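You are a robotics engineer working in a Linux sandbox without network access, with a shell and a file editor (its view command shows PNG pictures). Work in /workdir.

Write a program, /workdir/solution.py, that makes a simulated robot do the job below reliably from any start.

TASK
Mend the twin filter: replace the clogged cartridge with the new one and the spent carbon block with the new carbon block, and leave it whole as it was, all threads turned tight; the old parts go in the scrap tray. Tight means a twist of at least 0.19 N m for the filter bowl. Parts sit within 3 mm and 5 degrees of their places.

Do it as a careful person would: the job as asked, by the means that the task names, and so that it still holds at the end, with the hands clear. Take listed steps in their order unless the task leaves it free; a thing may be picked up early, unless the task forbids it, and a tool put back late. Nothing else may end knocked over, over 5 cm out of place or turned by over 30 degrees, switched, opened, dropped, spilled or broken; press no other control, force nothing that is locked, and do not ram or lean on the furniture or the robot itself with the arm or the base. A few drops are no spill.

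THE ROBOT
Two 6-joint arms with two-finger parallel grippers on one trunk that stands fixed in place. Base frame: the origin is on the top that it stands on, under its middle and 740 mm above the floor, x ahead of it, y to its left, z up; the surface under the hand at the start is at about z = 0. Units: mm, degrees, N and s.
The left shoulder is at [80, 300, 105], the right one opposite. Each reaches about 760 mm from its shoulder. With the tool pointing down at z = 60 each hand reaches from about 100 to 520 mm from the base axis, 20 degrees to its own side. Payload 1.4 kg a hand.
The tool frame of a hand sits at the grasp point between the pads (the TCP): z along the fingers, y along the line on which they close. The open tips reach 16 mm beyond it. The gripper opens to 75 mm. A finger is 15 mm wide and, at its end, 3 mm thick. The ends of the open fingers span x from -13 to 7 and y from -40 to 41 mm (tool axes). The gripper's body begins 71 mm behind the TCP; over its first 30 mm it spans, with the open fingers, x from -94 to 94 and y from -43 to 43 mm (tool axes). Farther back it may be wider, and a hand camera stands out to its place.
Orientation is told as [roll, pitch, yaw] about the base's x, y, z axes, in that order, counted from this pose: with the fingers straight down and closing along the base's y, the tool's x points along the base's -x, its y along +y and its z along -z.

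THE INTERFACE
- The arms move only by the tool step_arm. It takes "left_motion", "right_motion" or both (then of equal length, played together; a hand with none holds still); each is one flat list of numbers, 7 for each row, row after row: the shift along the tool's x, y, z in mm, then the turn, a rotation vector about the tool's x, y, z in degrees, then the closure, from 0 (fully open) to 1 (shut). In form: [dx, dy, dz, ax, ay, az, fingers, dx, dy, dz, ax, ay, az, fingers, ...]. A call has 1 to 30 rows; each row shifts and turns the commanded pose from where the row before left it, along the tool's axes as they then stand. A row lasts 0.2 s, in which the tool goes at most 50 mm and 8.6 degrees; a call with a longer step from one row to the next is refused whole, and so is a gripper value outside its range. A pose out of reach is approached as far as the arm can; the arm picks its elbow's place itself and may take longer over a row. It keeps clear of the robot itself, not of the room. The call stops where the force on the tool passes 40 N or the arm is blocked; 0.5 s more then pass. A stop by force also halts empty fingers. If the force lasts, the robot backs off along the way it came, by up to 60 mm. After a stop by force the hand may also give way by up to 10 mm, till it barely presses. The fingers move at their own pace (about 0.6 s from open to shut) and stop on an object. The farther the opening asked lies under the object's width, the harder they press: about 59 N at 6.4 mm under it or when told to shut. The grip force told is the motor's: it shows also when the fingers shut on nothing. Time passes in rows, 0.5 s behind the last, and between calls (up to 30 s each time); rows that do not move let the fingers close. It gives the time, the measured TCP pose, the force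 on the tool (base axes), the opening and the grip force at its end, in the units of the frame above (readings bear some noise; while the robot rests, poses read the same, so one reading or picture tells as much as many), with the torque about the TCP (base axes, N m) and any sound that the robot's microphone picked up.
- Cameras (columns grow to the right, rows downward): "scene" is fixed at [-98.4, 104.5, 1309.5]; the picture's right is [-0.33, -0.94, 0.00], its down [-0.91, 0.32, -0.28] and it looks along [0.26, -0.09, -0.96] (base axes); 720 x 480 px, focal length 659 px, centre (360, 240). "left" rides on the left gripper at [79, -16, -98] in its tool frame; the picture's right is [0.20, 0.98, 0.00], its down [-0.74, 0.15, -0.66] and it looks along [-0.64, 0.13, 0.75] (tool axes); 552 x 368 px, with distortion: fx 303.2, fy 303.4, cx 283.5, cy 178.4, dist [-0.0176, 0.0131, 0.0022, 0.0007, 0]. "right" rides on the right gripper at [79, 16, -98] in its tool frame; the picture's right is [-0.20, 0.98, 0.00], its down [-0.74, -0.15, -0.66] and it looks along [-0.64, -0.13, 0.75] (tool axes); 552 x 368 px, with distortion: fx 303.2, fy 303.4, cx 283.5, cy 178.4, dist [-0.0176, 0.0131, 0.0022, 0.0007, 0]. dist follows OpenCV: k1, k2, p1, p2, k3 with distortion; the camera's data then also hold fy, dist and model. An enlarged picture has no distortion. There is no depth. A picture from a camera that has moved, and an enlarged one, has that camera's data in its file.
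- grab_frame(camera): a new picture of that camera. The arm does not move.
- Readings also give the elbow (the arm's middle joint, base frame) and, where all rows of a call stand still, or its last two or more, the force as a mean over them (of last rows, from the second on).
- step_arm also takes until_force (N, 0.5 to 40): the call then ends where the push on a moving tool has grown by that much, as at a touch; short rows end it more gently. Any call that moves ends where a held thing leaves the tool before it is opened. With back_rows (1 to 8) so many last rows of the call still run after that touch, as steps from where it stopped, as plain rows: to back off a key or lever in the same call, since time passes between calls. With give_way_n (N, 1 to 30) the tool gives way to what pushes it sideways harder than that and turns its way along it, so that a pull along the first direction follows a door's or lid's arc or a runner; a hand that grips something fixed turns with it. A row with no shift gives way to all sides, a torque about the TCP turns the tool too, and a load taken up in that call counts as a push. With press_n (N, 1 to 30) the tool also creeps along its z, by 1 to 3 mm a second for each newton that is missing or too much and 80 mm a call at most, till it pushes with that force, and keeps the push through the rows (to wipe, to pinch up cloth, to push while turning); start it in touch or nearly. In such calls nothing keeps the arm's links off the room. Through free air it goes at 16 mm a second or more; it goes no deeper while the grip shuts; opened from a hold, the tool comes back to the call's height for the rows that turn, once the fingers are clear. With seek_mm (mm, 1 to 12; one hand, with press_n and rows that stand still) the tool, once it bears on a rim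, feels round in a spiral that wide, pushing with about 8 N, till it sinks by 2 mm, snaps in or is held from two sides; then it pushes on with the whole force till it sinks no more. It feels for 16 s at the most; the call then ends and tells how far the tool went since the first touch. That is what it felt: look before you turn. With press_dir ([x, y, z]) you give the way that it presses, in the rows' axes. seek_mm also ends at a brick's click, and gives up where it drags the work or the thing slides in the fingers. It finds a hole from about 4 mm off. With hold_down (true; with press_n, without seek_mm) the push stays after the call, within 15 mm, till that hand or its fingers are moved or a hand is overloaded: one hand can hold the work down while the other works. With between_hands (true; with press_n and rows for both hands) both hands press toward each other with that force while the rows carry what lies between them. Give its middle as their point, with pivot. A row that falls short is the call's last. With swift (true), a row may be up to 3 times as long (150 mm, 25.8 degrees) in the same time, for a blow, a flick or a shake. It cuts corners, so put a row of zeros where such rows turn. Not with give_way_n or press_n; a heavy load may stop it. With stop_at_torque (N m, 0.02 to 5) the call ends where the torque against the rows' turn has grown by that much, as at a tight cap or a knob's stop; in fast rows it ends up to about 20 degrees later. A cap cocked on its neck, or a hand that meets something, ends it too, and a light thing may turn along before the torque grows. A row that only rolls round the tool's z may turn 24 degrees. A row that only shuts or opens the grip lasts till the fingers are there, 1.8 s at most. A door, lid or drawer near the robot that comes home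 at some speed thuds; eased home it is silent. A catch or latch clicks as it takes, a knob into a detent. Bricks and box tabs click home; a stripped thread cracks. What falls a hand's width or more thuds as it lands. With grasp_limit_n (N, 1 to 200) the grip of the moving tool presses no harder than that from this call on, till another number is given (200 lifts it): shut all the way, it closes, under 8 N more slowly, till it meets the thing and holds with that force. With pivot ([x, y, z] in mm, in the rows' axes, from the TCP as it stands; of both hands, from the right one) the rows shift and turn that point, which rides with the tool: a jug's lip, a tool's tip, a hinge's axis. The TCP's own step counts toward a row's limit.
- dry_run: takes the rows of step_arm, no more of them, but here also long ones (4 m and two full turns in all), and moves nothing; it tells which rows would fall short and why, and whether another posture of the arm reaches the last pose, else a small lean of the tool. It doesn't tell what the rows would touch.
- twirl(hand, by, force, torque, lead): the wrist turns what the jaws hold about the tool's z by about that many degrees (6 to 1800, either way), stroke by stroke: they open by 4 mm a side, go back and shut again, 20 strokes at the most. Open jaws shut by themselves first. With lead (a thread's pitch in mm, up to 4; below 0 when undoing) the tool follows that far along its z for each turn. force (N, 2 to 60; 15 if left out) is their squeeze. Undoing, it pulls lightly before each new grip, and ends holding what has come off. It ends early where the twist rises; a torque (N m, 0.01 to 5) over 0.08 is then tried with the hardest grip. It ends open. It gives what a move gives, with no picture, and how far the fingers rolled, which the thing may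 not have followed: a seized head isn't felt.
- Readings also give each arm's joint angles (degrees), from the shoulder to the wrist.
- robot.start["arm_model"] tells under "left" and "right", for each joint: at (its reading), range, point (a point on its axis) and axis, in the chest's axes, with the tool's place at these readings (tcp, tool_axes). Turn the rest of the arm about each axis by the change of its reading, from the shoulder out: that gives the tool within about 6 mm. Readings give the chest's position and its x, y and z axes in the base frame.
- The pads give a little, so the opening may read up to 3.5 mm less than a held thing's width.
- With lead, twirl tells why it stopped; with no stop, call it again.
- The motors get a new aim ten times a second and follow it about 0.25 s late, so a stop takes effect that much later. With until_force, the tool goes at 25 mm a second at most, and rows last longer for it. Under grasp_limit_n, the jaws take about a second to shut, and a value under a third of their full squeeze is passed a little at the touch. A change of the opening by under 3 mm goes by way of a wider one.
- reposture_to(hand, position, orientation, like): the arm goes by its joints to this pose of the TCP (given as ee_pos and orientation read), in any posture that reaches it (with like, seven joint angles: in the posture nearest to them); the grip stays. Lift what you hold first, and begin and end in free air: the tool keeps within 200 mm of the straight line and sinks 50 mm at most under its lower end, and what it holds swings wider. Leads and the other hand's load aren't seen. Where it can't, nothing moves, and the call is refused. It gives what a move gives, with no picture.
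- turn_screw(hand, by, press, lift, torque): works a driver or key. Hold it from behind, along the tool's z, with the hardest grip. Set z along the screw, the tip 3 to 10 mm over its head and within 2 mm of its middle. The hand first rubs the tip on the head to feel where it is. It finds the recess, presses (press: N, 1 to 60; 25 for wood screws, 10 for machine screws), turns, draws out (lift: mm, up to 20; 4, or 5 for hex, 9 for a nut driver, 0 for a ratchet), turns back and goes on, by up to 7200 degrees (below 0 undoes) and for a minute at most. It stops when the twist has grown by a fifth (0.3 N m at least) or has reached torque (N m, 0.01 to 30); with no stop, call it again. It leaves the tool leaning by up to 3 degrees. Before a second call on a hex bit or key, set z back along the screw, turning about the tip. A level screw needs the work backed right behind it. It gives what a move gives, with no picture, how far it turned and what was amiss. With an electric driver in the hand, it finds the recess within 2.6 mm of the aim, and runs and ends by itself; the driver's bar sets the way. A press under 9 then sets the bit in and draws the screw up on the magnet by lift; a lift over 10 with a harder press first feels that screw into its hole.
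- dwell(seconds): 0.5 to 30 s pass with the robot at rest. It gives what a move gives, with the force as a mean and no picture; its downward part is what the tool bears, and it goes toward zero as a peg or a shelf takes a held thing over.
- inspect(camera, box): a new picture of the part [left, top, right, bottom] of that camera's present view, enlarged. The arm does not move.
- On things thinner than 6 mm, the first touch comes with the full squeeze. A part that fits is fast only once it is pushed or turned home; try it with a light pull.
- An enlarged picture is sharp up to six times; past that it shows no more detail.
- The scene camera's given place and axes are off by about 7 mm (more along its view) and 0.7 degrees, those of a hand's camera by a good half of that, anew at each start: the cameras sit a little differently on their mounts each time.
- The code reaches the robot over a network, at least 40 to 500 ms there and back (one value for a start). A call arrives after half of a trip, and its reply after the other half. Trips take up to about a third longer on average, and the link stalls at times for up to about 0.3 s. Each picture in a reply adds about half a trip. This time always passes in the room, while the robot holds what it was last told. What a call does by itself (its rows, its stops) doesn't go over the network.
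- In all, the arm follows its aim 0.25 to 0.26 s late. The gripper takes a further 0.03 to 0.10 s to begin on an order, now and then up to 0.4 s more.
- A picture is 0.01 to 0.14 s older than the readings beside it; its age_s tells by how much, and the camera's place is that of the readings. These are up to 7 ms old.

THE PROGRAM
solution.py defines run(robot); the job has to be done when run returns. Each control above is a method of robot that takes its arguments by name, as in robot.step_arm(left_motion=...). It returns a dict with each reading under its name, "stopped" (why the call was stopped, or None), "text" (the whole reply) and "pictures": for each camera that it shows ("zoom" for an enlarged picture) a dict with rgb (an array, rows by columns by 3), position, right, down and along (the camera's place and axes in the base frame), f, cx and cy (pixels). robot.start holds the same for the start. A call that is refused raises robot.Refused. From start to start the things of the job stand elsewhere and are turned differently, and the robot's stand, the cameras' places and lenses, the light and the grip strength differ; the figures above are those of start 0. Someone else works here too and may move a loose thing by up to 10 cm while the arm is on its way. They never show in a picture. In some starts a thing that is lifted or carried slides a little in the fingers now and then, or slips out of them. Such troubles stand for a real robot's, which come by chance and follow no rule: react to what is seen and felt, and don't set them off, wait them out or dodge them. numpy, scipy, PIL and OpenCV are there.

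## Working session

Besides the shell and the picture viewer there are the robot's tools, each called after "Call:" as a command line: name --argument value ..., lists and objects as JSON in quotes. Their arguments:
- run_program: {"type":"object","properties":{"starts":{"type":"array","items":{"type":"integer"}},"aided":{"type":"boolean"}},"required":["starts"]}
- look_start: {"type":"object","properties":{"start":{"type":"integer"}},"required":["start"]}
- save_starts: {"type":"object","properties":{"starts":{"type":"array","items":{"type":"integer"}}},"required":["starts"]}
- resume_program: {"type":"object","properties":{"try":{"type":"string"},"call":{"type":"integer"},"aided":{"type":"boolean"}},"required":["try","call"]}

Start 0 reads:
time_s: 0.0
left_ee_pos: [398.2, 296.7, 103.8]
left_orientation: [-0.2, 1.2, 0.0]
left_force: [-0.1, -0.2, -0.6]
left_ft_torque: [0.04, -0.04, -0.01]
left_finger_gap: 75.0
left_grasp_force: 0.1
left_joint angles: [0.4, 25.8, 0.0, 77.9, 77.5, 89.8, 0.4]
left_elbow: [194.9, 298.9, 343.0]
right_ee_pos: [398.1, -297.1, 118.8]
right_orientation: [0.2, 1.8, -0.2]
right_force: [0.0, 0.3, -0.5]
right_ft_torque: [-0.02, -0.04, 0.01]
right_finger_gap: 75.0
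right_grasp_force: 0.0
right_joint angles: [0.3, 26.5, 0.0, 73.5, 81.7, 89.8, 0.5]
right_elbow: [198.1, -298.9, 341.0]
chest position: [-0.0, 0.0, 105.1]
chest axes: [[1.0, 0.0, 0.0], [0.0, 1.0, 0.0], [0.0, 0.0, 1.0]]
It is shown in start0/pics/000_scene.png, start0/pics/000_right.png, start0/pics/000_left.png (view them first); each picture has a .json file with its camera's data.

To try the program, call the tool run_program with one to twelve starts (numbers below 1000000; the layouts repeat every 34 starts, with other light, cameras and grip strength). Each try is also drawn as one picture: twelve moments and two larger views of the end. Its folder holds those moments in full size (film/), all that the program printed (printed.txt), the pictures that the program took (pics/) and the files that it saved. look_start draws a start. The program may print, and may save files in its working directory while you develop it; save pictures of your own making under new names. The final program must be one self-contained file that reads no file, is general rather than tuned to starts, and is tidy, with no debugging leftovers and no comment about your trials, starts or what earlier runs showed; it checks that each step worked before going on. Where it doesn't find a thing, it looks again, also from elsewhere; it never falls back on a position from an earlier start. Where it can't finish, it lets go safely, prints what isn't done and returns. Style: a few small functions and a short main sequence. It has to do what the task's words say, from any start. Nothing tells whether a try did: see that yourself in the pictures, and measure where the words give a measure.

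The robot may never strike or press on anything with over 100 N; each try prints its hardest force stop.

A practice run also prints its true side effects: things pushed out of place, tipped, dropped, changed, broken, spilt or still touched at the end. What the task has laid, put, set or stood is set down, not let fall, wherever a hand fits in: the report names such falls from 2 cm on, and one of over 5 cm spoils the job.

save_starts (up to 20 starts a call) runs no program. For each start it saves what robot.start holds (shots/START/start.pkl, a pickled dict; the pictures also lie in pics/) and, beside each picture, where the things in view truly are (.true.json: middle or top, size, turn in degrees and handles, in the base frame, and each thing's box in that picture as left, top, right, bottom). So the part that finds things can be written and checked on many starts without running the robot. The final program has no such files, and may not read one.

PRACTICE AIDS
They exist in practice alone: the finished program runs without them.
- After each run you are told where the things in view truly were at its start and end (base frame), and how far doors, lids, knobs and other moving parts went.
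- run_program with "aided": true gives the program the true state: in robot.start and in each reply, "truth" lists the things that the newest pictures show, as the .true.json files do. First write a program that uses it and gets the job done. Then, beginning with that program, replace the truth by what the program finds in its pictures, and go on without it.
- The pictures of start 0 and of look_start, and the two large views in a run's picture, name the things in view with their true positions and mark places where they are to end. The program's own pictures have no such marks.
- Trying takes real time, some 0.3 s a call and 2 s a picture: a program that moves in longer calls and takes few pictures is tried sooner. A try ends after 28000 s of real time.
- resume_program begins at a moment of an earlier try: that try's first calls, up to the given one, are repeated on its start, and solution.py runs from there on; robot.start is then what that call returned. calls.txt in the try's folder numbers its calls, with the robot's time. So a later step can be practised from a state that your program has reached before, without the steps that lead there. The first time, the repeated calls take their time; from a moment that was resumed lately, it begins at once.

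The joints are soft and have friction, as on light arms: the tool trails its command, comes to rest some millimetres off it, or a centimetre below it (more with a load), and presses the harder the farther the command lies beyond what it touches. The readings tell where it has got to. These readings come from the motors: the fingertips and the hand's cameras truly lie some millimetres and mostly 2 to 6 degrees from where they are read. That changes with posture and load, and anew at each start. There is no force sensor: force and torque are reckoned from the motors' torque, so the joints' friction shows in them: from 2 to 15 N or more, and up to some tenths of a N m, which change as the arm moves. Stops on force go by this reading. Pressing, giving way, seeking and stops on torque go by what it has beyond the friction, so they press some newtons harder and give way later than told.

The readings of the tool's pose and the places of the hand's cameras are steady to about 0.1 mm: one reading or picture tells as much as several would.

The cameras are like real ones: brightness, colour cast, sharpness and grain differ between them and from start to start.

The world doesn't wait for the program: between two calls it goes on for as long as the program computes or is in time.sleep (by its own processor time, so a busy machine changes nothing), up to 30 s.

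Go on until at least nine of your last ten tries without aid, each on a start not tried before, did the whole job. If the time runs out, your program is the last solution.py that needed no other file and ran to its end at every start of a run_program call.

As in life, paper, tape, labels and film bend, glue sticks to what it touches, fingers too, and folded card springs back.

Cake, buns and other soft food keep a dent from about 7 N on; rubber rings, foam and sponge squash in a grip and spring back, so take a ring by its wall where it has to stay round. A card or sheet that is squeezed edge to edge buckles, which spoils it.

```bash
cd /workdir; ls -laR . | head -50; cat start0/pics/*.json; nproc; free -g; python3 -V
```

```text
.:
total 16
drwxr-xr-x  4 agent agent 4096 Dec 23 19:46 .
drwxr-xr-x 22 root  root  4096 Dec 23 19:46 ..
drwxr-xr-x  2 agent agent 4096 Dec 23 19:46 pics
drwxr-xr-x  3 agent agent 4096 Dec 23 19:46 start0

./pics:
total 8
drwxr-xr-x 2 agent agent 4096 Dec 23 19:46 .
drwxr-xr-x 4 agent agent 4096 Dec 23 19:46 ..

./start0:
total 12
drwxr-xr-x 3 agent agent 4096 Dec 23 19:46 .
drwxr-xr-x 4 agent agent 4096 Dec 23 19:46 ..
drwxr-xr-x 2 agent agent 4096 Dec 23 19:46 pics

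./start0/pics:
total 1104
drwxr-xr-x 2 agent agent   4096 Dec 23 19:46 .
drwxr-xr-x 3 agent agent   4096 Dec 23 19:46 ..
-rw-r--r-- 1 agent agent    273 Jan  1  1970 000_left.json
-rw-r--r-- 1 agent agent 302071 Jan  1  1970 000_left.png
-rw-r--r-- 1 agent agent    275 Jan  1  1970 000_right.json
-rw-r--r-- 1 agent agent 286080 Jan  1  1970 000_right.png
-rw-r--r-- 1 agent agent    197 Jan  1  1970 000_scene.json
-rw-r--r-- 1 agent agent 516241 Jan  1  1970 000_scene.png
{"position": [320.9, 281.2, 202.6], "right": [-0.2037, 0.979, -0.0009], "down": [0.7501, 0.1566, 0.6424], "along": [0.6291, 0.1302, -0.7664], "f": 303.2, "cx": 283.5, "cy": 178.4, "fy": 303.4, "dist": [-0.0176, 0.0131, 0.0022, 0.0007, 0], "model": "radial", "age_s": 0.102}{"position": [322.6, -280.9, 219.3], "right": [0.2051, 0.9787, -0.0023], "down": [0.7565, -0.1571, 0.6348], "along": [0.6209, -0.132, -0.7727], "f": 303.2, "cx": 283.5, "cy": 178.4, "fy": 303.4, "dist": [-0.0176, 0.0131, 0.0022, 0.0007, 0], "model": "radial", "age_s": 0.129}{"position": [-98.4, 104.5, 1309.5], "right": [-0.3339, -0.9426, 0.0], "down": [-0.9054, 0.3207, -0.2783], "along": [0.2624, -0.0929, -0.9605], "f": 659.4, "cx": 360.0, "cy": 240.0, "age_s": 0.119}2
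               total        used        free      shared  buff/cache   available
Mem:               3           0           3           0           0           3
Swap:              0           0           0
Python 3.13.15
```

View /workdir/start0/pics/000_scene.png

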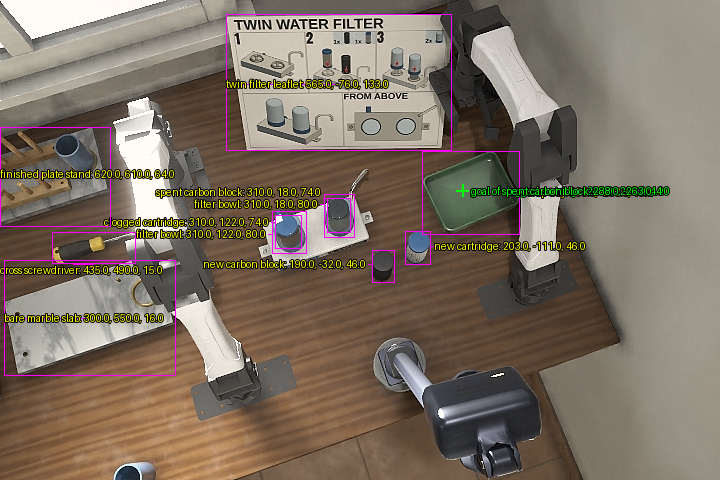

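View /workdir/start0/pics/000_left.png

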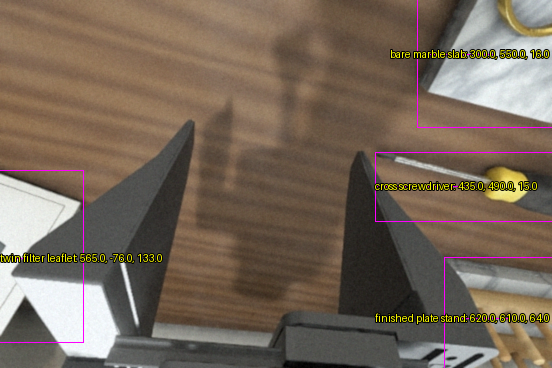

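View /workdir/start0/pics/000_right.png

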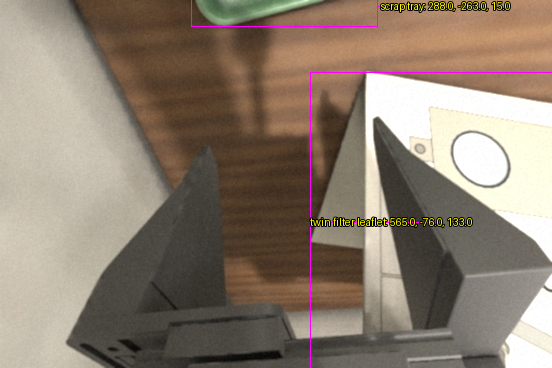

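Call:
save_starts --starts '[0,1,2,3,4,5,6,7,8,9,10,11,12,13,14,15,16,17,18,19]'

```text
shots/0: start.pkl, pics/000_scene.true.json, pics/000_right.true.json, pics/000_left.true.json
shots/1: start.pkl, pics/000_scene.true.json, pics/000_right.true.json, pics/000_left.true.json
shots/2: start.pkl, pics/000_scene.true.json, pics/000_right.true.json, pics/000_left.true.json
shots/3: start.pkl, pics/000_scene.true.json, pics/000_right.true.json, pics/000_left.true.json
shots/4: start.pkl, pics/000_scene.true.json, pics/000_right.true.json, pics/000_left.true.json
shots/5: start.pkl, pics/000_scene.true.json, pics/000_right.true.json, pics/000_left.true.json
shots/6: start.pkl, pics/000_scene.true.json, pics/000_right.true.json, pics/000_left.true.json
shots/7: start.pkl, pics/000_scene.true.json, pics/000_right.true.json, pics/000_left.true.json
shots/8: start.pkl, pics/000_scene.true.json, pics/000_right.true.json, pics/000_left.true.json
shots/9: start.pkl, pics/000_scene.true.json, pics/000_right.true.json, pics/000_left.true.json
shots/10: start.pkl, pics/000_scene.true.json, pics/000_right.true.json, pics/000_left.true.json
shots/11: start.pkl, pics/000_scene.true.json, pics/000_right.true.json, pics/000_left.true.json
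shots/12: start.pkl, pics/000_scene.true.json, pics/000_right.true.json, pics/000_left.true.json
shots/13: start.pkl, pics/000_scene.true.json, pics/000_right.true.json, pics/000_left.true.json
shots/14: start.pkl, pics/000_scene.true.json, pics/000_right.true.json, pics/000_left.true.json
start 15: the simulator could not run this start; take another
shots/16: start.pkl, pics/000_scene.true.json, pics/000_right.true.json, pics/000_left.true.json
shots/17: start.pkl, pics/000_scene.true.json, pics/000_right.true.json, pics/000_left.true.json
shots/18: start.pkl, pics/000_scene.true.json, pics/000_right.true.json, pics/000_left.true.json
shots/19: start.pkl, pics/000_scene.true.json, pics/000_right.true.json, pics/000_left.true.json
```

Call:
save_starts --starts '[20,21,22,23,24,25,26,27,28,29,30,31,32,33]'

```text
shots/20: start.pkl, pics/000_scene.true.json, pics/000_right.true.json, pics/000_left.true.json
shots/21: start.pkl, pics/000_scene.true.json, pics/000_right.true.json, pics/000_left.true.json
shots/22: start.pkl, pics/000_scene.true.json, pics/000_right.true.json, pics/000_left.true.json
shots/23: start.pkl, pics/000_scene.true.json, pics/000_right.true.json, pics/000_left.true.json
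shots/24: start.pkl, pics/000_scene.true.json, pics/000_right.true.json, pics/000_left.true.json
shots/25: start.pkl, pics/000_scene.true.json, pics/000_right.true.json, pics/000_left.true.json
shots/26: start.pkl, pics/000_scene.true.json, pics/000_right.true.json, pics/000_left.true.json
shots/27: start.pkl, pics/000_scene.true.json, pics/000_right.true.json, pics/000_left.true.json
shots/28: start.pkl, pics/000_scene.true.json, pics/000_right.true.json, pics/000_left.true.json
shots/29: start.pkl, pics/000_scene.true.json, pics/000_right.true.json, pics/000_left.true.json
shots/30: start.pkl, pics/000_scene.true.json, pics/000_right.true.json, pics/000_left.true.json
shots/31: start.pkl, pics/000_scene.true.json, pics/000_right.true.json, pics/000_left.true.json
shots/32: start.pkl, pics/000_scene.true.json, pics/000_right.true.json, pics/000_left.true.json
shots/33: start.pkl, pics/000_scene.true.json, pics/000_right.true.json, pics/000_left.true.json
```

```bash
cd /workdir; ls -R shots/0; cat shots/0/pics/000_scene.true.json; echo; python3 -c "
import pickle,pprint
d=pickle.load(open('shots/0/start.pkl','rb'))
for k,v in d.items():
    if k=='pictures':
        for c,p in v.items(): print(c,{a:(b if a!='rgb' else b.shape) for a,b in p.items()})
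    else: print(k, v)
"; pip list 2>/dev/null
```

```text
shots/0:
pics
start.pkl

shots/0/pics:
000_left.json
000_left.png
000_left.true.json
000_right.json
000_right.png
000_right.true.json
000_scene.json
000_scene.png
000_scene.true.json
{"time_s": 0.0, "things": [{"name": "new cartridge", "centre": [203.0, -111.0, 46.0], "size": [42.0, 42.0, 92.0], "yaw": 134.0, "tilt": 0, "foot_top_z": [0.0, 92.0], "box": [405, 231, 430, 264]}, {"name": "new carbon block", "centre": [190.0, -32.0, 46.0], "size": [42.0, 42.0, 92.0], "yaw": -96.0, "tilt": 0, "foot_top_z": [0.0, 92.0], "box": [372, 250, 394, 282]}, {"name": "filter bowl", "centre": [310.0, 122.0, 80.0], "size": [59.0, 59.0, 102.0], "yaw": -90.0, "tilt": 0, "foot_top_z": [28.0, 131.0], "box": [272, 211, 306, 253]}, {"name": "filter bowl", "centre": [310.0, 18.0, 80.0], "size": [59.0, 59.0, 102.0], "yaw": -90.0, "tilt": 0, "foot_top_z": [28.0, 131.0], "box": [324, 194, 354, 237]}, {"name": "clogged cartridge", "centre": [310.0, 122.0, 74.0], "size": [42.0, 42.0, 92.0], "yaw": -90.0, "tilt": 0, "foot_top_z": [28.0, 120.0], "box": [275, 215, 301, 248]}, {"name": "spent carbon block", "centre": [310.0, 18.0, 74.0], "size": [42.0, 42.0, 92.0], "yaw": -90.0, "tilt": 0, "foot_top_z": [28.0, 120.0], "box": [327, 198, 350, 232]}, {"name": "scrap", "top": [288.0, -263.0, 4.0], "size": [162.0, 122.0], "yaw": -86.0}, {"name": "scrap tray", "centre": [288.0, -263.0, 15.0], "size": [170.0, 130.0, 30.0], "yaw": -86.0, "tilt": 0, "foot_top_z": [0.0, 30.0], "box": [422, 151, 519, 234]}, {"name": "cross screwdriver", "centre": [435.0, 490.0, 15.0], "size": [204.0, 34.0, 31.0], "yaw": -90.0, "tilt": 0, "foot_top_z": [0.0, 31.0], "handles": [[435.0, 546.0, 15.0]], "box": [52, 232, 135, 263]}, {"name": "twin filter leaflet", "centre": [565.0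, -76.0, 133.0], "size": [420.0, 193.0, 265.0], "yaw": -108.0, "tilt": 0, "foot_top_z": [0.0, 265.0], "box": [226, 14, 451, 150]}, {"name": "bare marble slab", "centre": [300.0, 550.0, 16.0], "size": [310.0, 150.0, 32.0], "yaw": -90.0, "tilt": 0, "foot_top_z": [0.0, 32.0], "box": [4, 260, 175, 375]}, {"name": "finished plate stand", "centre": [620.0, 610.0, 64.0], "size": [310.0, 150.0, 128.0], "yaw": -90.0, "tilt": 0, "foot_top_z": [0.0, 128.0], "box": [0, 127, 110, 226]}]}
stopped None
text time_s: 0.0
left_ee_pos: [398.2, 296.7, 103.8]
left_orientation: [-0.2, 1.2, 0.0]
left_force: [-0.1, -0.2, -0.6]
left_ft_torque: [0.04, -0.04, -0.01]
left_finger_gap: 75.0
left_grasp_force: 0.1
left_joint angles: [0.4, 25.8, 0.0, 77.9, 77.5, 89.8, 0.4]
left_elbow: [194.9, 298.9, 343.0]
right_ee_pos: [398.1, -297.1, 118.8]
right_orientation: [0.2, 1.8, -0.2]
right_force: [0.0, 0.3, -0.5]
right_ft_torque: [-0.02, -0.04, 0.01]
right_finger_gap: 75.0
right_grasp_force: 0.0
right_joint angles: [0.3, 26.5, 0.0, 73.5, 81.7, 89.8, 0.5]
right_elbow: [198.1, -298.9, 341.0]
chest position: [-0.0, 0.0, 105.1]
chest axes: [[1.0, 0.0, 0.0], [0.0, 1.0, 0.0], [0.0, 0.0, 1.0]]
time_s 0.0
left_ee_pos [398.2, 296.7, 103.8]
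left_orientation [-0.2, 1.2, 0.0]
left_force [-0.1, -0.2, -0.6]
left_ft_torque [0.04, -0.04, -0.01]
left_finger_gap 75.0
left_grasp_force 0.1
left_joint angles [0.4, 25.8, 0.0, 77.9, 77.5, 89.8, 0.4]
left_elbow [194.9, 298.9, 343.0]
right_ee_pos [398.1, -297.1, 118.8]
right_orientation [0.2, 1.8, -0.2]
right_force [0.0, 0.3, -0.5]
right_ft_torque [-0.02, -0.04, 0.01]
right_finger_gap 75.0
right_grasp_force 0.0
right_joint angles [0.3, 26.5, 0.0, 73.5, 81.7, 89.8, 0.5]
right_elbow [198.1, -298.9, 341.0]
chest position [-0.0, 0.0, 105.1]
chest axes [[1.0, 0.0, 0.0], [0.0, 1.0, 0.0], [0.0, 0.0, 1.0]]
scene {'position': array([ -98.4,  104.5, 1309.5]), 'right': array([-0.3339, -0.9426,  0.    ]), 'down': array([-0.9054,  0.3207, -0.2783]), 'along': array([ 0.2624, -0.0929, -0.9605]), 'f': 659.4, 'cx': 360.0, 'cy': 240.0, 'age_s': 0.119, 'rgb': (480, 720, 3)}
right {'position': array([ 322.6, -280.9,  219.3]), 'right': array([ 0.2051,  0.9787, -0.0023]), 'down': array([ 0.7565, -0.1571,  0.6348]), 'along': array([ 0.6209, -0.132 , -0.7727]), 'f': 303.2, 'cx': 283.5, 'cy': 178.4, 'fy': 303.4, 'dist': array([-0.0176,  0.0131,  0.0022,  0.0007,  0.    ]), 'model': 'radial', 'age_s': 0.129, 'rgb': (368, 552, 3)}
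left {'position': array([320.9, 281.2, 202.6]), 'right': array([-2.037e-01,  9.790e-01, -9.000e-04]), 'down': array([0.7501, 0.1566, 0.6424]), 'along': array([ 0.6291,  0.1302, -0.7664]), 'f': 303.2, 'cx': 283.5, 'cy': 178.4, 'fy': 303.4, 'dist': array([-0.0176,  0.0131,  0.0022,  0.0007,  0.    ]), 'model': 'radial', 'age_s': 0.102, 'rgb': (368, 552, 3)}
arm_model {'left': {'at': [0.41, 25.78, 0.0, 77.88, 77.5, 89.77, 0.41], 'range': [[-148.0, 173.0], [-88.0, 118.0], [0.0, 0.0], [2.0, 175.0], [-88.0, 88.0], [2.0, 178.0], [-118.0, 118.0]], 'point': [[60.0, 300.0, -40.9], [80.0, 299.8, 0.0], [80.0, 299.8, 0.0], [194.8, 299.0, 237.8], [447.0, 297.2, 238.2], [485.0, 297.0, 163.4], [444.8, 297.1, 129.0]], 'axis': [[0.0, 0.0, -1.0], [0.0071, 1.0, 0.0], [0.0, 0.0, 0.0], [0.0071, 1.0, 0.0], [0.0071, 1.0, 0.0], [0.9998, -0.0071, -0.0202], [0.0202, 0.0038, 0.9998]], 'slides': [False, False, False, False, False, False, False], 'tcp': [398.2, 296.6, -1.1], 'tool_axes': [[-0.9998, 0.0, 0.0202], [-0.0001, 1.0, -0.0038], [-0.0202, -0.0038, -0.9998]]}, 'right': {'at': [0.31, 26.49, 0.0, 73.54, 81.73, 89.76, 0.5], 'range': [[-148.0, 173.0], [-88.0, 118.0], [0.0, 0.0], [2.0, 175.0], [-88.0, 88.0], [2.0, 178.0], [-118.0, 118.0]], 'point': [[60.0, -300.0, -40.9], [80.0, -299.9, 0.0], [80.0, -299.9, 0.0], [197.8, -299.2, 236.3], [449.5, -297.8, 252.7], [486.7, -297.7, 177.5], [446.1, -297.7, 143.5]], 'axis': [[0.0, 0.0, 1.0], [-0.0055, 1.0, 0.0], [0.0, 0.0, 0.0], [-0.0055, 1.0, 0.0], [-0.0055, 1.0, 0.0], [-0.9995, -0.0055, 0.0307], [-0.0307, 0.0041, -0.9995]], 'slides': [False, False, False, False, False, False, False], 'tcp': [398.1, -297.1, 13.9], 'tool_axes': [[-0.9995, 0.0032, 0.0307], [0.0033, 1.0, 0.004], [-0.0307, 0.0041, -0.9995]]}}
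```

View /workdir/shots/0/pics/000_scene.png

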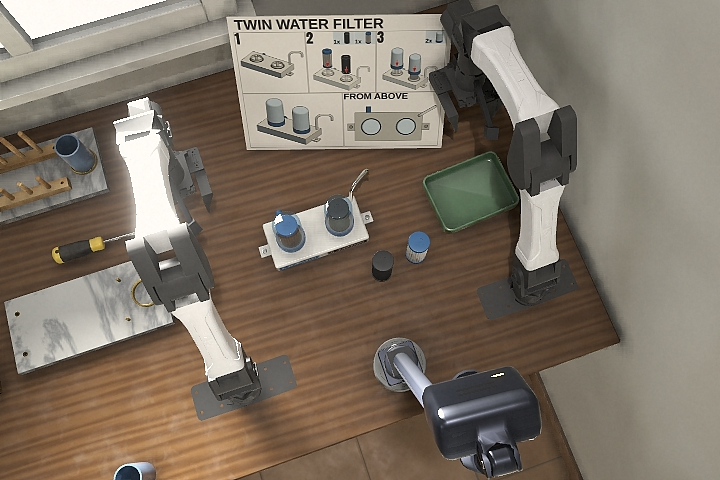

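```bash
cd /workdir; cat > tab.py <<'E'
import json,glob,pickle,os
import numpy as np
for s in range(34):
    f=f'shots/{s}/pics/000_scene.true.json'
    if not os.path.exists(f): continue
    t=json.load(open(f))['things']
    d=pickle.load(open(f'shots/{s}/start.pkl','rb'))
    print('---',s,'cam',d['pictures']['scene']['position'],d['pictures']['scene']['f'],d['left_ee_pos'],d['right_ee_pos'],d['chest position'], d['arm_model']['left']['point'][0])
    for x in t:
        if x['name']=='scrap':continue
        print('    ',x['name'],x.get('centre'),x['size'],x['yaw'],x.get('foot_top_z'))
E
python3 tab.py | head -230
python3 - <<'E'
from PIL import Image
import os
ss=[s for s in range(34) if os.path.exists(f'/workdir/shots/{s}/pics/000_scene.png')]
for k in range(0,len(ss),6):
    im=Image.new('RGB',(1440,1440))
    for i,s in enumerate(ss[k:k+6]):
        im.paste(Image.open(f'/workdir/shots/{s}/pics/000_scene.png'),((i%2)*720,(i//2)*480))
    im.save(f'/workdir/m{k//6}.png')
E
```

```text
--- 0 cam [ -98.4  104.5 1309.5] 659.4 [398.2, 296.7, 103.8] [398.1, -297.1, 118.8] [-0.0, 0.0, 105.1] [60.0, 300.0, -40.9]
     new cartridge [203.0, -111.0, 46.0] [42.0, 42.0, 92.0] 134.0 [0.0, 92.0]
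     new carbon block [190.0, -32.0, 46.0] [42.0, 42.0, 92.0] -96.0 [0.0, 92.0]
     filter bowl [310.0, 122.0, 80.0] [59.0, 59.0, 102.0] -90.0 [28.0, 131.0]
     filter bowl [310.0, 18.0, 80.0] [59.0, 59.0, 102.0] -90.0 [28.0, 131.0]
     clogged cartridge [310.0, 122.0, 74.0] [42.0, 42.0, 92.0] -90.0 [28.0, 120.0]
     spent carbon block [310.0, 18.0, 74.0] [42.0, 42.0, 92.0] -90.0 [28.0, 120.0]
     scrap tray [288.0, -263.0, 15.0] [170.0, 130.0, 30.0] -86.0 [0.0, 30.0]
     cross screwdriver [435.0, 490.0, 15.0] [204.0, 34.0, 31.0] -90.0 [0.0, 31.0]
     twin filter leaflet [565.0, -76.0, 133.0] [420.0, 193.0, 265.0] -108.0 [0.0, 265.0]
     bare marble slab [300.0, 550.0, 16.0] [310.0, 150.0, 32.0] -90.0 [0.0, 32.0]
     finished plate stand [620.0, 610.0, 64.0] [310.0, 150.0, 128.0] -90.0 [0.0, 128.0]
--- 1 cam [-144.8  -96.3 1006.3] 530.4 [398.2, 296.7, 101.7] [398.3, -297.0, 117.2] [0.1, 0.1, 105.1] [60.0, 300.0, -40.9]
     new cartridge [392.0, 7.0, 46.0] [42.0, 42.0, 92.0] -159.0 [0.0, 92.0]
     new carbon block [111.0, -155.0, 46.0] [42.0, 42.0, 92.0] -122.0 [0.0, 92.0]
     filter bowl [260.0, 72.0, 80.0] [59.0, 59.0, 102.0] -90.0 [28.0, 131.0]
     filter bowl [260.0, -32.0, 80.0] [59.0, 59.0, 102.0] -90.0 [28.0, 131.0]
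     clogged cartridge [260.0, 72.0, 74.0] [42.0, 42.0, 92.0] -90.0 [28.0, 120.0]
     spent carbon block [260.0, -32.0, 74.0] [42.0, 42.0, 92.0] -90.0 [28.0, 120.0]
     scrap tray [329.0, -244.0, 15.0] [170.0, 130.0, 30.0] 72.0 [0.0, 30.0]
     cross screwdriver [385.0, 440.0, 15.0] [204.0, 34.0, 31.0] -90.0 [0.0, 31.0]
     bare marble slab [250.0, 500.0, 16.0] [310.0, 150.0, 32.0] -90.0 [0.0, 32.0]
     twin filter leaflet [564.0, -24.0, 133.0] [420.0, 193.0, 265.0] -94.0 [0.0, 265.0]
     finished plate stand [570.0, 560.0, 64.0] [310.0, 150.0, 128.0] -90.0 [0.0, 128.0]
--- 2 cam [ -68.7  201.9 1017.1] 659.4 [397.0, 296.7, 109.2] [397.2, -296.4, 117.4] [-0.1, -0.1, 104.8] [60.0, 300.0, -40.9]
     new cartridge [245.0, -122.0, 46.0] [42.0, 42.0, 92.0] 94.0 [0.0, 92.0]
     new carbon block [81.0, -141.0, 46.0] [42.0, 42.0, 92.0] -154.0 [0.0, 92.0]
     filter bowl [260.0, 72.0, 80.0] [59.0, 59.0, 102.0] -90.0 [28.0, 131.0]
     filter bowl [260.0, -32.0, 80.0] [59.0, 59.0, 102.0] -90.0 [28.0, 131.0]
     clogged cartridge [260.0, 72.0, 74.0] [42.0, 42.0, 92.0] -90.0 [28.0, 120.0]
     spent carbon block [260.0, -32.0, 74.0] [42.0, 42.0, 92.0] -90.0 [28.0, 120.0]
     scrap tray [279.0, -315.0, 15.0] [170.0, 130.0, 30.0] -77.0 [0.0, 30.0]
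     cross screwdriver [385.0, 440.0, 15.0] [204.0, 34.0, 31.0] -90.0 [0.0, 31.0]
     twin filter leaflet [527.0, 80.0, 133.0] [420.0, 193.0, 265.0] -85.0 [0.0, 265.0]
     bare marble slab [250.0, 500.0, 16.0] [310.0, 150.0, 32.0] -90.0 [0.0, 32.0]
     finished plate stand [570.0, 560.0, 64.0] [310.0, 150.0, 128.0] -90.0 [0.0, 128.0]
--- 3 cam [  -7.5   60.  1063.8] 659.4 [398.3, 296.8, 122.6] [397.4, -297.3, 114.6] [0.1, -0.1, 105.1] [60.0, 300.0, -40.9]
     new cartridge [256.0, -311.0, 46.0] [42.0, 42.0, 92.0] -139.0 [0.0, 92.0]
     new carbon block [163.0, -240.0, 46.0] [42.0, 42.0, 92.0] 56.0 [0.0, 92.0]
     filter bowl [360.0, 22.0, 80.0] [59.0, 59.0, 102.0] -90.0 [28.0, 131.0]
     filter bowl [360.0, -82.0, 80.0] [59.0, 59.0, 102.0] -90.0 [28.0, 131.0]
     clogged cartridge [360.0, 22.0, 74.0] [42.0, 42.0, 92.0] -90.0 [28.0, 120.0]
     spent carbon block [360.0, -82.0, 74.0] [42.0, 42.0, 92.0] -90.0 [28.0, 120.0]
     scrap tray [426.0, -293.0, 15.0] [170.0, 130.0, 30.0] -44.0 [0.0, 30.0]
     cross screwdriver [485.0, 390.0, 15.0] [204.0, 34.0, 31.0] -90.0 [0.0, 31.0]
     bare marble slab [350.0, 450.0, 16.0] [310.0, 150.0, 32.0] -90.0 [0.0, 32.0]
     finished plate stand [670.0, 510.0, 64.0] [310.0, 150.0, 128.0] -90.0 [0.0, 128.0]
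     twin filter leaflet [678.0, -13.0, 133.0] [420.0, 193.0, 265.0] -91.0 [0.0, 265.0]
--- 4 cam [ -53.1 1165.7  440.4] 659.4 [397.0, 296.5, 110.4] [396.8, -296.7, 118.7] [-0.0, 0.0, 105.1] [60.0, 300.0, -40.9]
     new cartridge [244.0, 65.0, 46.0] [42.0, 42.0, 92.0] 174.0 [0.0, 92.0]
     new carbon block [130.0, -107.0, 46.0] [42.0, 42.0, 92.0] -139.0 [0.0, 92.0]
     filter bowl [360.0, 72.0, 80.0] [59.0, 59.0, 102.0] -90.0 [28.0, 131.0]
     filter bowl [360.0, -32.0, 80.0] [59.0, 59.0, 102.0] -90.0 [28.0, 131.0]
     clogged cartridge [360.0, 72.0, 74.0] [42.0, 42.0, 92.0] -90.0 [28.0, 120.0]
     spent carbon block [360.0, -32.0, 74.0] [42.0, 42.0, 92.0] -90.0 [28.0, 120.0]
     scrap tray [418.0, -279.0, 15.0] [170.0, 130.0, 30.0] -83.0 [0.0, 30.0]
     cross screwdriver [485.0, 440.0, 15.0] [204.0, 34.0, 31.0] -90.0 [0.0, 31.0]
     bare marble slab [350.0, 500.0, 16.0] [310.0, 150.0, 32.0] -90.0 [0.0, 32.0]
     twin filter leaflet [642.0, 11.0, 133.0] [420.0, 193.0, 265.0] -94.0 [0.0, 265.0]
     finished plate stand [670.0, 560.0, 64.0] [310.0, 150.0, 128.0] -90.0 [0.0, 128.0]
     cutlery beaker [15.0, 475.0, 43.0] [50.0, 50.0, 85.0] -92.0 [0.0, 85.0]
--- 5 cam [ -66.8   86.6 1005. ] 659.4 [397.3, 296.5, 102.5] [398.2, -296.2, 117.2] [-0.1, -0.1, 104.9] [60.0, 300.0, -40.9]
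     new cartridge [211.0, -29.0, 46.0] [42.0, 42.0, 92.0] -18.0 [0.0, 92.0]
     new carbon block [242.0, -154.0, 46.0] [42.0, 42.0, 92.0] -11.0 [0.0, 92.0]
     filter bowl [310.0, 122.0, 80.0] [59.0, 59.0, 102.0] -90.0 [28.0, 131.0]
     filter bowl [310.0, 18.0, 80.0] [59.0, 59.0, 102.0] -90.0 [28.0, 131.0]
     clogged cartridge [310.0, 122.0, 74.0] [42.0, 42.0, 92.0] -90.0 [28.0, 120.0]
     spent carbon block [310.0, 18.0, 74.0] [42.0, 42.0, 92.0] -90.0 [28.0, 120.0]
     scrap tray [387.0, -245.0, 15.0] [170.0, 130.0, 30.0] -97.0 [0.0, 30.0]
     cross screwdriver [435.0, 490.0, 15.0] [204.0, 34.0, 31.0] -90.0 [0.0, 31.0]
     twin filter leaflet [534.0, 102.0, 133.0] [420.0, 193.0, 265.0] -104.0 [0.0, 265.0]
     bare marble slab [300.0, 550.0, 16.0] [310.0, 150.0, 32.0] -90.0 [0.0, 32.0]
     finished plate stand [620.0, 610.0, 64.0] [310.0, 150.0, 128.0] -90.0 [0.0, 128.0]
--- 6 cam [  39.9  -11.3 1102.3] 447.4 [397.7, 296.8, 122.4] [398.9, -296.5, 126.3] [-0.0, -0.0, 105.1] [60.0, 300.0, -40.9]
     new cartridge [246.0, -15.0, 46.0] [42.0, 42.0, 92.0] 90.0 [0.0, 92.0]
     new carbon block [119.0, -162.0, 46.0] [42.0, 42.0, 92.0] 16.0 [0.0, 92.0]
     filter bowl [360.0, 122.0, 80.0] [59.0, 59.0, 102.0] -90.0 [28.0, 131.0]
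     filter bowl [360.0, 18.0, 80.0] [59.0, 59.0, 102.0] -90.0 [28.0, 131.0]
     clogged cartridge [360.0, 122.0, 74.0] [42.0, 42.0, 92.0] -90.0 [28.0, 120.0]
     spent carbon block [360.0, 18.0, 74.0] [42.0, 42.0, 92.0] -90.0 [28.0, 120.0]
     scrap tray [395.0, -255.0, 15.0] [170.0, 130.0, 30.0] -42.0 [0.0, 30.0]
     cross screwdriver [485.0, 490.0, 15.0] [204.0, 34.0, 31.0] -90.0 [0.0, 31.0]
     bare marble slab [350.0, 550.0, 16.0] [310.0, 150.0, 32.0] -90.0 [0.0, 32.0]
     twin filter leaflet [592.0, 87.0, 133.0] [420.0, 193.0, 265.0] -91.0 [0.0, 265.0]
     finished plate stand [670.0, 610.0, 64.0] [310.0, 150.0, 128.0] -90.0 [0.0, 128.0]
--- 7 cam [-34.2 -88.7 965.3] 515.9 [397.4, 296.9, 109.7] [397.3, -296.7, 117.7] [0.0, -0.0, 105.0] [60.0, 300.0, -40.9]
     new cartridge [344.0, 15.0, 46.0] [42.0, 42.0, 92.0] 143.0 [0.0, 92.0]
     new carbon block [148.0, -36.0, 46.0] [42.0, 42.0, 92.0] -137.0 [0.0, 92.0]
     filter bowl [260.0, 122.0, 80.0] [59.0, 59.0, 102.0] -90.0 [28.0, 131.0]
     filter bowl [260.0, 18.0, 80.0] [59.0, 59.0, 102.0] -90.0 [28.0, 131.0]
     clogged cartridge [260.0, 122.0, 74.0] [42.0, 42.0, 92.0] -90.0 [28.0, 120.0]
     spent carbon block [260.0, 18.0, 74.0] [42.0, 42.0, 92.0] -90.0 [28.0, 120.0]
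     scrap tray [301.0, -148.0, 15.0] [170.0, 130.0, 30.0] 177.0 [0.0, 30.0]
     cross screwdriver [385.0, 490.0, 15.0] [204.0, 34.0, 31.0] -90.0 [0.0, 31.0]
     twin filter leaflet [563.0, 61.0, 133.0] [420.0, 193.0, 265.0] -88.0 [0.0, 265.0]
     bare marble slab [250.0, 550.0, 16.0] [310.0, 150.0, 32.0] -90.0 [0.0, 32.0]
     finished plate stand [570.0, 610.0, 64.0] [310.0, 150.0, 128.0] -90.0 [0.0, 128.0]
--- 8 cam [-102.2 1101.4  486.8] 659.4 [397.1, 296.2, 110.9] [395.4, -296.8, 119.8] [-0.1, -0.0, 105.0] [60.0, 300.0, -40.9]
     new cartridge [440.0, 38.0, 46.0] [42.0, 42.0, 92.0] 155.0 [0.0, 92.0]
     filter bowl [310.0, 122.0, 80.0] [59.0, 59.0, 102.0] -90.0 [28.0, 131.0]
     filter bowl [310.0, 18.0, 80.0] [59.0, 59.0, 102.0] -90.0 [28.0, 131.0]
     clogged cartridge [310.0, 122.0, 74.0] [42.0, 42.0, 92.0] -90.0 [28.0, 120.0]
     spent carbon block [310.0, 18.0, 74.0] [42.0, 42.0, 92.0] -90.0 [28.0, 120.0]
     scrap tray [392.0, -211.0, 15.0] [170.0, 130.0, 30.0] -88.0 [0.0, 30.0]
     cross screwdriver [435.0, 490.0, 15.0] [204.0, 34.0, 31.0] -90.0 [0.0, 31.0]
     bare marble slab [300.0, 550.0, 16.0] [310.0, 150.0, 32.0] -90.0 [0.0, 32.0]
     twin filter leaflet [619.0, 74.0, 133.0] [420.0, 193.0, 265.0] -86.0 [0.0, 265.0]
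     finished plate stand [620.0, 610.0, 64.0] [310.0, 150.0, 128.0] -90.0 [0.0, 128.0]
--- 9 cam [ 78.7 172.1 986.1] 561.9 [397.7, 296.8, 111.3] [395.8, -297.2, 119.6] [0.1, 0.0, 104.9] [60.0, 300.0, -40.9]
     new cartridge [245.0, 110.0, 46.0] [42.0, 42.0, 92.0] 141.0 [0.0, 92.0]
     new carbon block [230.0, 19.0, 46.0] [42.0, 42.0, 92.0] -53.0 [0.0, 92.0]
     filter bowl [360.0, 122.0, 80.0] [59.0, 59.0, 102.0] -90.0 [28.0, 131.0]
     filter bowl [360.0, 18.0, 80.0] [59.0, 59.0, 102.0] -90.0 [28.0, 131.0]
     clogged cartridge [360.0, 122.0, 74.0] [42.0, 42.0, 92.0] -90.0 [28.0, 120.0]
     spent carbon block [360.0, 18.0, 74.0] [42.0, 42.0, 92.0] -90.0 [28.0, 120.0]
     scrap tray [352.0, -239.0, 15.0] [170.0, 130.0, 30.0] -93.0 [0.0, 30.0]
     cross screwdriver [485.0, 490.0, 15.0] [204.0, 34.0, 31.0] -90.0 [0.0, 31.0]
     bare marble slab [350.0, 550.0, 16.0] [310.0, 150.0, 32.0] -90.0 [0.0, 32.0]
     twin filter leaflet [582.0, -14.0, 133.0] [420.0, 193.0, 265.0] -100.0 [0.0, 265.0]
     finished plate stand [670.0, 610.0, 64.0] [310.0, 150.0, 128.0] -90.0 [0.0, 128.0]
--- 10 cam [ 66.3 842.5 336.2] 659.4 [397.2, 296.6, 106.6] [398.3, -296.3, 116.2] [0.0, -0.1, 104.8] [60.0, 300.0, -40.9]
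     new cartridge [215.0, 3.0, 46.0] [42.0, 42.0, 92.0] 155.0 [0.0, 92.0]
     filter bowl [310.0, 122.0, 80.0] [59.0, 59.0, 102.0] -90.0 [28.0, 131.0]
     filter bowl [310.0, 18.0, 80.0] [59.0, 59.0, 102.0] -90.0 [28.0, 131.0]
     clogged cartridge [310.0, 122.0, 74.0] [42.0, 42.0, 92.0] -90.0 [28.0, 120.0]
     spent carbon block [310.0, 18.0, 74.0] [42.0, 42.0, 92.0] -90.0 [28.0, 120.0]
     scrap tray [386.0, -164.0, 15.0] [170.0, 130.0, 30.0] 71.0 [0.0, 30.0]
     cross screwdriver [435.0, 490.0, 15.0] [204.0, 34.0, 31.0] -90.0 [0.0, 31.0]
     bare marble slab [300.0, 550.0, 16.0] [310.0, 150.0, 32.0] -90.0 [0.0, 32.0]
     twin filter leaflet [603.0, -9.0, 133.0] [420.0, 193.0, 265.0] -90.0 [0.0, 265.0]
     finished plate stand [620.0, 610.0, 64.0] [310.0, 150.0, 128.0] -90.0 [0.0, 128.0]
--- 11 cam [   3.5  -14.1 1021.1] 500.1 [398.6, 296.8, 110.8] [399.1, -297.2, 126.1] [0.1, 0.0, 105.1] [60.0, 300.0, -40.9]
     new cartridge [387.0, 27.0, 46.0] [42.0, 42.0, 92.0] -28.0 [0.0, 92.0]
     new carbon block [109.0, -16.0, 46.0] [42.0, 42.0, 92.0] -113.0 [0.0, 92.0]
     filter bowl [310.0, 122.0, 80.0] [59.0, 59.0, 102.0] -90.0 [28.0, 131.0]
     filter bowl [310.0, 18.0, 80.0] [59.0, 59.0, 102.0] -90.0 [28.0, 131.0]
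     clogged cartridge [310.0, 122.0, 74.0] [42.0, 42.0, 92.0] -90.0 [28.0, 120.0]
     spent carbon block [310.0, 18.0, 74.0] [42.0, 42.0, 92.0] -90.0 [28.0, 120.0]
     scrap tray [320.0, -160.0, 15.0] [170.0, 130.0, 30.0] -117.0 [0.0, 30.0]
     cross screwdriver [435.0, 490.0, 15.0] [204.0, 34.0, 31.0] -90.0 [0.0, 31.0]
     bare marble slab [300.0, 550.0, 16.0] [310.0, 150.0, 32.0] -90.0 [0.0, 32.0]
     twin filter leaflet [548.0, 1.0, 133.0] [420.0, 193.0, 265.0] -90.0 [0.0, 265.0]
     finished plate stand [620.0, 610.0, 64.0] [310.0, 150.0, 128.0] -90.0 [0.0, 128.0]
--- 12 cam [-254.9  143.  1315.3] 659.4 [396.1, 296.3, 109.6] [396.8, -296.6, 118.2] [-0.1, 0.1, 104.9] [60.0, 300.0, -40.9]
     new cartridge [161.0, -196.0, 46.0] [42.0, 42.0, 92.0] -142.0 [0.0, 92.0]
     new carbon block [256.0, -273.0, 46.0] [42.0, 42.0, 92.0] -174.0 [0.0, 92.0]
     filter bowl [310.0, 72.0, 80.0] [59.0, 59.0, 102.0] -90.0 [28.0, 131.0]
     filter bowl [310.0, -32.0, 80.0] [59.0, 59.0, 102.0] -90.0 [28.0, 131.0]
     clogged cartridge [310.0, 72.0, 74.0] [42.0, 42.0, 92.0] -90.0 [28.0, 120.0]
     spent carbon block [310.0, -32.0, 74.0] [42.0, 42.0, 92.0] -90.0 [28.0, 120.0]
     scrap tray [410.0, -216.0, 15.0] [170.0, 130.0, 30.0] -94.0 [0.0, 30.0]
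     cross screwdriver [435.0, 440.0, 15.0] [204.0, 34.0, 31.0] -90.0 [0.0, 31.0]
     bare marble slab [300.0, 500.0, 16.0] [310.0, 150.0, 32.0] -90.0 [0.0, 32.0]
     twin filter leaflet [606.0, -141.0, 133.0] [420.0, 193.0, 265.0] -89.0 [0.0, 265.0]
     finished plate stand [620.0, 560.0, 64.0] [310.0, 150.0, 128.0] -90.0 [0.0, 128.0]
--- 13 cam [-891.  1105.5  677.2] 659.4 [395.4, 296.6, 115.8] [397.1, -296.8, 123.7] [0.1, -0.0, 105.1] [60.0, 300.0, -40.9]
     new cartridge [141.0, 126.0, 46.0] [42.0, 42.0, 92.0] 27.0 [0.0, 92.0]
     new carbon block [123.0, -64.0, 46.0] [42.0, 42.0, 92.0] -173.0 [0.0, 92.0]
     filter bowl [260.0, 122.0, 80.0] [59.0, 59.0, 102.0] -90.0 [28.0, 131.0]
     filter bowl [260.0, 18.0, 80.0] [59.0, 59.0, 102.0] -90.0 [28.0, 131.0]
     clogged cartridge [260.0, 122.0, 74.0] [42.0, 42.0, 92.0] -90.0 [28.0, 120.0]
     spent carbon block [260.0, 18.0, 74.0] [42.0, 42.0, 92.0] -90.0 [28.0, 120.0]
     scrap tray [256.0, -276.0, 15.0] [170.0, 130.0, 30.0] 41.0 [0.0, 30.0]
     cross screwdriver [385.0, 490.0, 15.0] [204.0, 34.0, 31.0] -90.0 [0.0, 31.0]
     twin filter leaflet [522.0, 23.0, 133.0] [420.0, 193.0, 265.0] -93.0 [0.0, 265.0]
     bare marble slab [250.0, 550.0, 16.0] [310.0, 150.0, 32.0] -90.0 [0.0, 32.0]
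     finished plate stand [570.0, 610.0, 64.0] [310.0, 150.0, 128.0] -90.0 [0.0, 128.0]
--- 14 cam [-729.4  728.3  446.6] 659.4 [395.1, 297.0, 110.1] [397.4, -296.7, 118.2] [-0.0, -0.1, 104.9] [60.0, 300.0, -40.9]
     new cartridge [315.0, -123.0, 46.0] [42.0, 42.0, 92.0] -169.0 [0.0, 92.0]
     new carbon block [158.0, -117.0, 46.0] [42.0, 42.0, 92.0] 136.0 [0.0, 92.0]
     filter bowl [260.0, 122.0, 80.0] [59.0, 59.0, 102.0] -90.0 [28.0, 131.0]
     filter bowl [260.0, 18.0, 80.0] [59.0, 59.0, 102.0] -90.0 [28.0, 131.0]
     clogged cartridge [260.0, 122.0, 74.0] [42.0, 42.0, 92.0] -90.0 [28.0, 120.0]
     spent carbon block [260.0, 18.0, 74.0] [42.0, 42.0, 92.0] -90.0 [28.0, 120.0]
     scrap tray [282.0, -263.0, 15.0] [170.0, 130.0, 30.0] -106.0 [0.0, 30.0]
     cross screwdriver [385.0, 490.0, 15.0] [204.0, 34.0, 31.0] -90.0 [0.0, 31.0]
     twin filter leaflet [533.0, -37.0, 133.0] [420.0, 193.0, 265.0] -86.0 [0.0, 265.0]
     bare marble slab [250.0, 550.0, 16.0] [310.0, 150.0, 32.0] -90.0 [0.0, 32.0]
     finished plate stand [570.0, 610.0, 64.0] [310.0, 150.0, 128.0] -90.0 [0.0, 128.0]
--- 16 cam [ 132.8  225.5 1021.5] 659.4 [392.6, 296.0, 122.5] [397.5, -296.5, 113.6] [0.1, 0.1, 105.1] [60.0, 300.0, -40.9]
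     new cartridge [185.0, -171.0, 46.0] [42.0, 42.0, 92.0] -28.0 [0.0, 92.0]
     new carbon block [293.0, -212.0, 46.0] [42.0, 42.0, 92.0] -4.0 [0.0, 92.0]
     filter bowl [360.0, 22.0, 80.0] [59.0, 59.0, 102.0] -90.0 [28.0, 131.0]
     filter bowl [360.0, -82.0, 80.0] [59.0, 59.0, 102.0] -90.0 [28.0, 131.0]
     clogged cartridge [360.0, 22.0, 74.0] [42.0, 42.0, 92.0] -90.0 [28.0, 120.0]
     spent carbon block [360.0, -82.0, 74.0] [42.0, 42.0, 92.0] -90.0 [28.0, 120.0]
     scrap tray [356.0, -357.0, 15.0] [170.0, 130.0, 30.0] -70.0 [0.0, 30.0]
     cross screwdriver [485.0, 390.0, 15.0] [204.0, 34.0, 31.0] -90.0 [0.0, 31.0]
     bare marble slab [350.0, 450.0, 16.0] [310.0, 150.0, 32.0] -90.0 [0.0, 32.0]
     twin filter leaflet [628.0, -133.0, 133.0] [420.0, 193.0, 265.0] -103.0 [0.0, 265.0]
     finished plate stand [670.0, 510.0, 64.0] [310.0, 150.0, 128.0] -90.0 [0.0, 128.0]
--- 17 cam [-625.4  753.9  458.6] 659.4 [397.8, 296.0, 108.5] [397.6, -296.8, 117.8] [-0.0, -0.1, 105.1] [60.0, 300.0, -40.9]
     new cartridge [145.0, -82.0, 46.0] [42.0, 42.0, 92.0] -91.0 [0.0, 92.0]
     new carbon block [203.0, 18.0, 46.0] [42.0, 42.0, 92.0] -6.0 [0.0, 92.0]
     filter bowl [310.0, 122.0, 80.0] [59.0, 59.0, 102.0] -90.0 [28.0, 131.0]
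     filter bowl [310.0, 18.0, 80.0] [59.0, 59.0, 102.0] -90.0 [28.0, 131.0]
     clogged cartridge [310.0, 122.0, 74.0] [42.0, 42.0, 92.0] -90.0 [28.0, 120.0]
     spent carbon block [310.0, 18.0, 74.0] [42.0, 42.0, 92.0] -90.0 [28.0, 120.0]
     scrap tray [287.0, -196.0, 15.0] [170.0, 130.0, 30.0] 170.0 [0.0, 30.0]
     cross screwdriver [435.0, 490.0, 15.0] [204.0, 34.0, 31.0] -90.0 [0.0, 31.0]
     twin filter leaflet [569.0, 104.0, 133.0] [420.0, 193.0, 265.0] -73.0 [0.0, 265.0]
     bare marble slab [300.0, 550.0, 16.0] [310.0, 150.0, 32.0] -90.0 [0.0, 32.0]
     finished plate stand [620.0, 610.0, 64.0] [310.0, 150.0, 128.0] -90.0 [0.0, 128.0]
--- 18 cam [-1010.7  1539.4   944.7] 659.4 [393.1, 296.9, 111.0] [397.7, -296.9, 118.3] [0.0, 0.2, 105.1] [60.0, 300.0, -40.9]
     new cartridge [183.0, -211.0, 46.0] [42.0, 42.0, 92.0] -41.0 [0.0, 92.0]
     new carbon block [365.0, 73.0, 46.0] [42.0, 42.0, 92.0] -114.0 [0.0, 92.0]
     filter bowl [260.0, 72.0, 80.0] [59.0, 59.0, 102.0] -90.0 [28.0, 131.0]
     filter bowl [260.0, -32.0, 80.0] [59.0, 59.0, 102.0] -90.0 [28.0, 131.0]
     clogged cartridge [260.0, 72.0, 74.0] [42.0, 42.0, 92.0] -90.0 [28.0, 120.0]
     spent carbon block [260.0, -32.0, 74.0] [42.0, 42.0, 92.0] -90.0 [28.0, 120.0]
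     scrap tray [365.0, -197.0, 15.0] [170.0, 130.0, 30.0] -86.0 [0.0, 30.0]
     cross screwdriver [385.0, 440.0, 15.0] [204.0, 34.0, 31.0] -90.0 [0.0, 31.0]
     bare marble slab [250.0, 500.0, 16.0] [310.0, 150.0, 32.0] -90.0 [0.0, 32.0]
     twin filter leaflet [562.0, -21.0, 133.0] [420.0, 193.0, 265.0] -91.0 [0.0, 265.0]
     finished plate stand [570.0, 560.0, 64.0] [310.0, 150.0, 128.0] -90.0 [0.0, 128.0]
--- 19 cam [-431.2  509.1  421.5] 659.4 [396.8, 297.1, 109.9] [396.8, -296.8, 118.3] [-0.1, 0.0, 105.0] [60.0, 300.0, -40.9]
     new cartridge [192.0, 111.0, 46.0] [42.0, 42.0, 92.0] -158.0 [0.0, 92.0]
     new carbon block [188.0, -108.0, 46.0] [42.0, 42.0, 92.0] -79.0 [0.0, 92.0]
     filter bowl [310.0, 122.0, 80.0] [59.0, 59.0, 102.0] -90.0 [28.0, 131.0]
     filter bowl [310.0, 18.0, 80.0] [59.0, 59.0, 102.0] -90.0 [28.0, 131.0]
     clogged cartridge [310.0, 122.0, 74.0] [42.0, 42.0, 92.0] -90.0 [28.0, 120.0]
     spent carbon block [310.0, 18.0, 74.0] [42.0, 42.0, 92.0] -90.0 [28.0, 120.0]
     scrap tray [407.0, -238.0, 15.0] [170.0, 130.0, 30.0] -96.0 [0.0, 30.0]
     cross screwdriver [435.0, 490.0, 15.0] [204.0, 34.0, 31.0] -90.0 [0.0, 31.0]
     twin filter leaflet [588.0, 127.0, 133.0] [420.0, 193.0, 265.0] -78.0 [0.0, 265.0]
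     bare marble slab [300.0, 550.0, 16.0] [310.0, 150.0, 32.0] -90.0 [0.0, 32.0]
     finished plate stand [620.0, 610.0, 64.0] [310.0, 150.0, 128.0] -90.0 [0.0, 128.0]
--- 20 cam [-87.8 -20.7 626. ] 335.1 [396.7, 296.8, 110.1] [397.3, -296.4, 118.5] [0.1, 0.2, 105.0] [60.0, 300.0, -40.9]
     new cartridge [304.0, -296.0, 46.0] [42.0, 42.0, 92.0] 90.0 [0.0, 92.0]
     new carbon block [316.0, -175.0, 46.0] [42.0, 42.0, 92.0] -9.0 [0.0, 92.0]Traceback (most recent call last):
  File "/workdir/tab.py", line 11, in <module>
    print('    ',x['name'],x.get('centre'),x['size'],x['yaw'],x.get('foot_top_z'))
    ~~~~~^^^^^^^^^^^^^^^^^^^^^^^^^^^^^^^^^^^^^^^^^^^^^^^^^^^^^^^^^^^^^^^^^^^^^^^^^
BrokenPipeError: [Errno 32] Broken pipe
```

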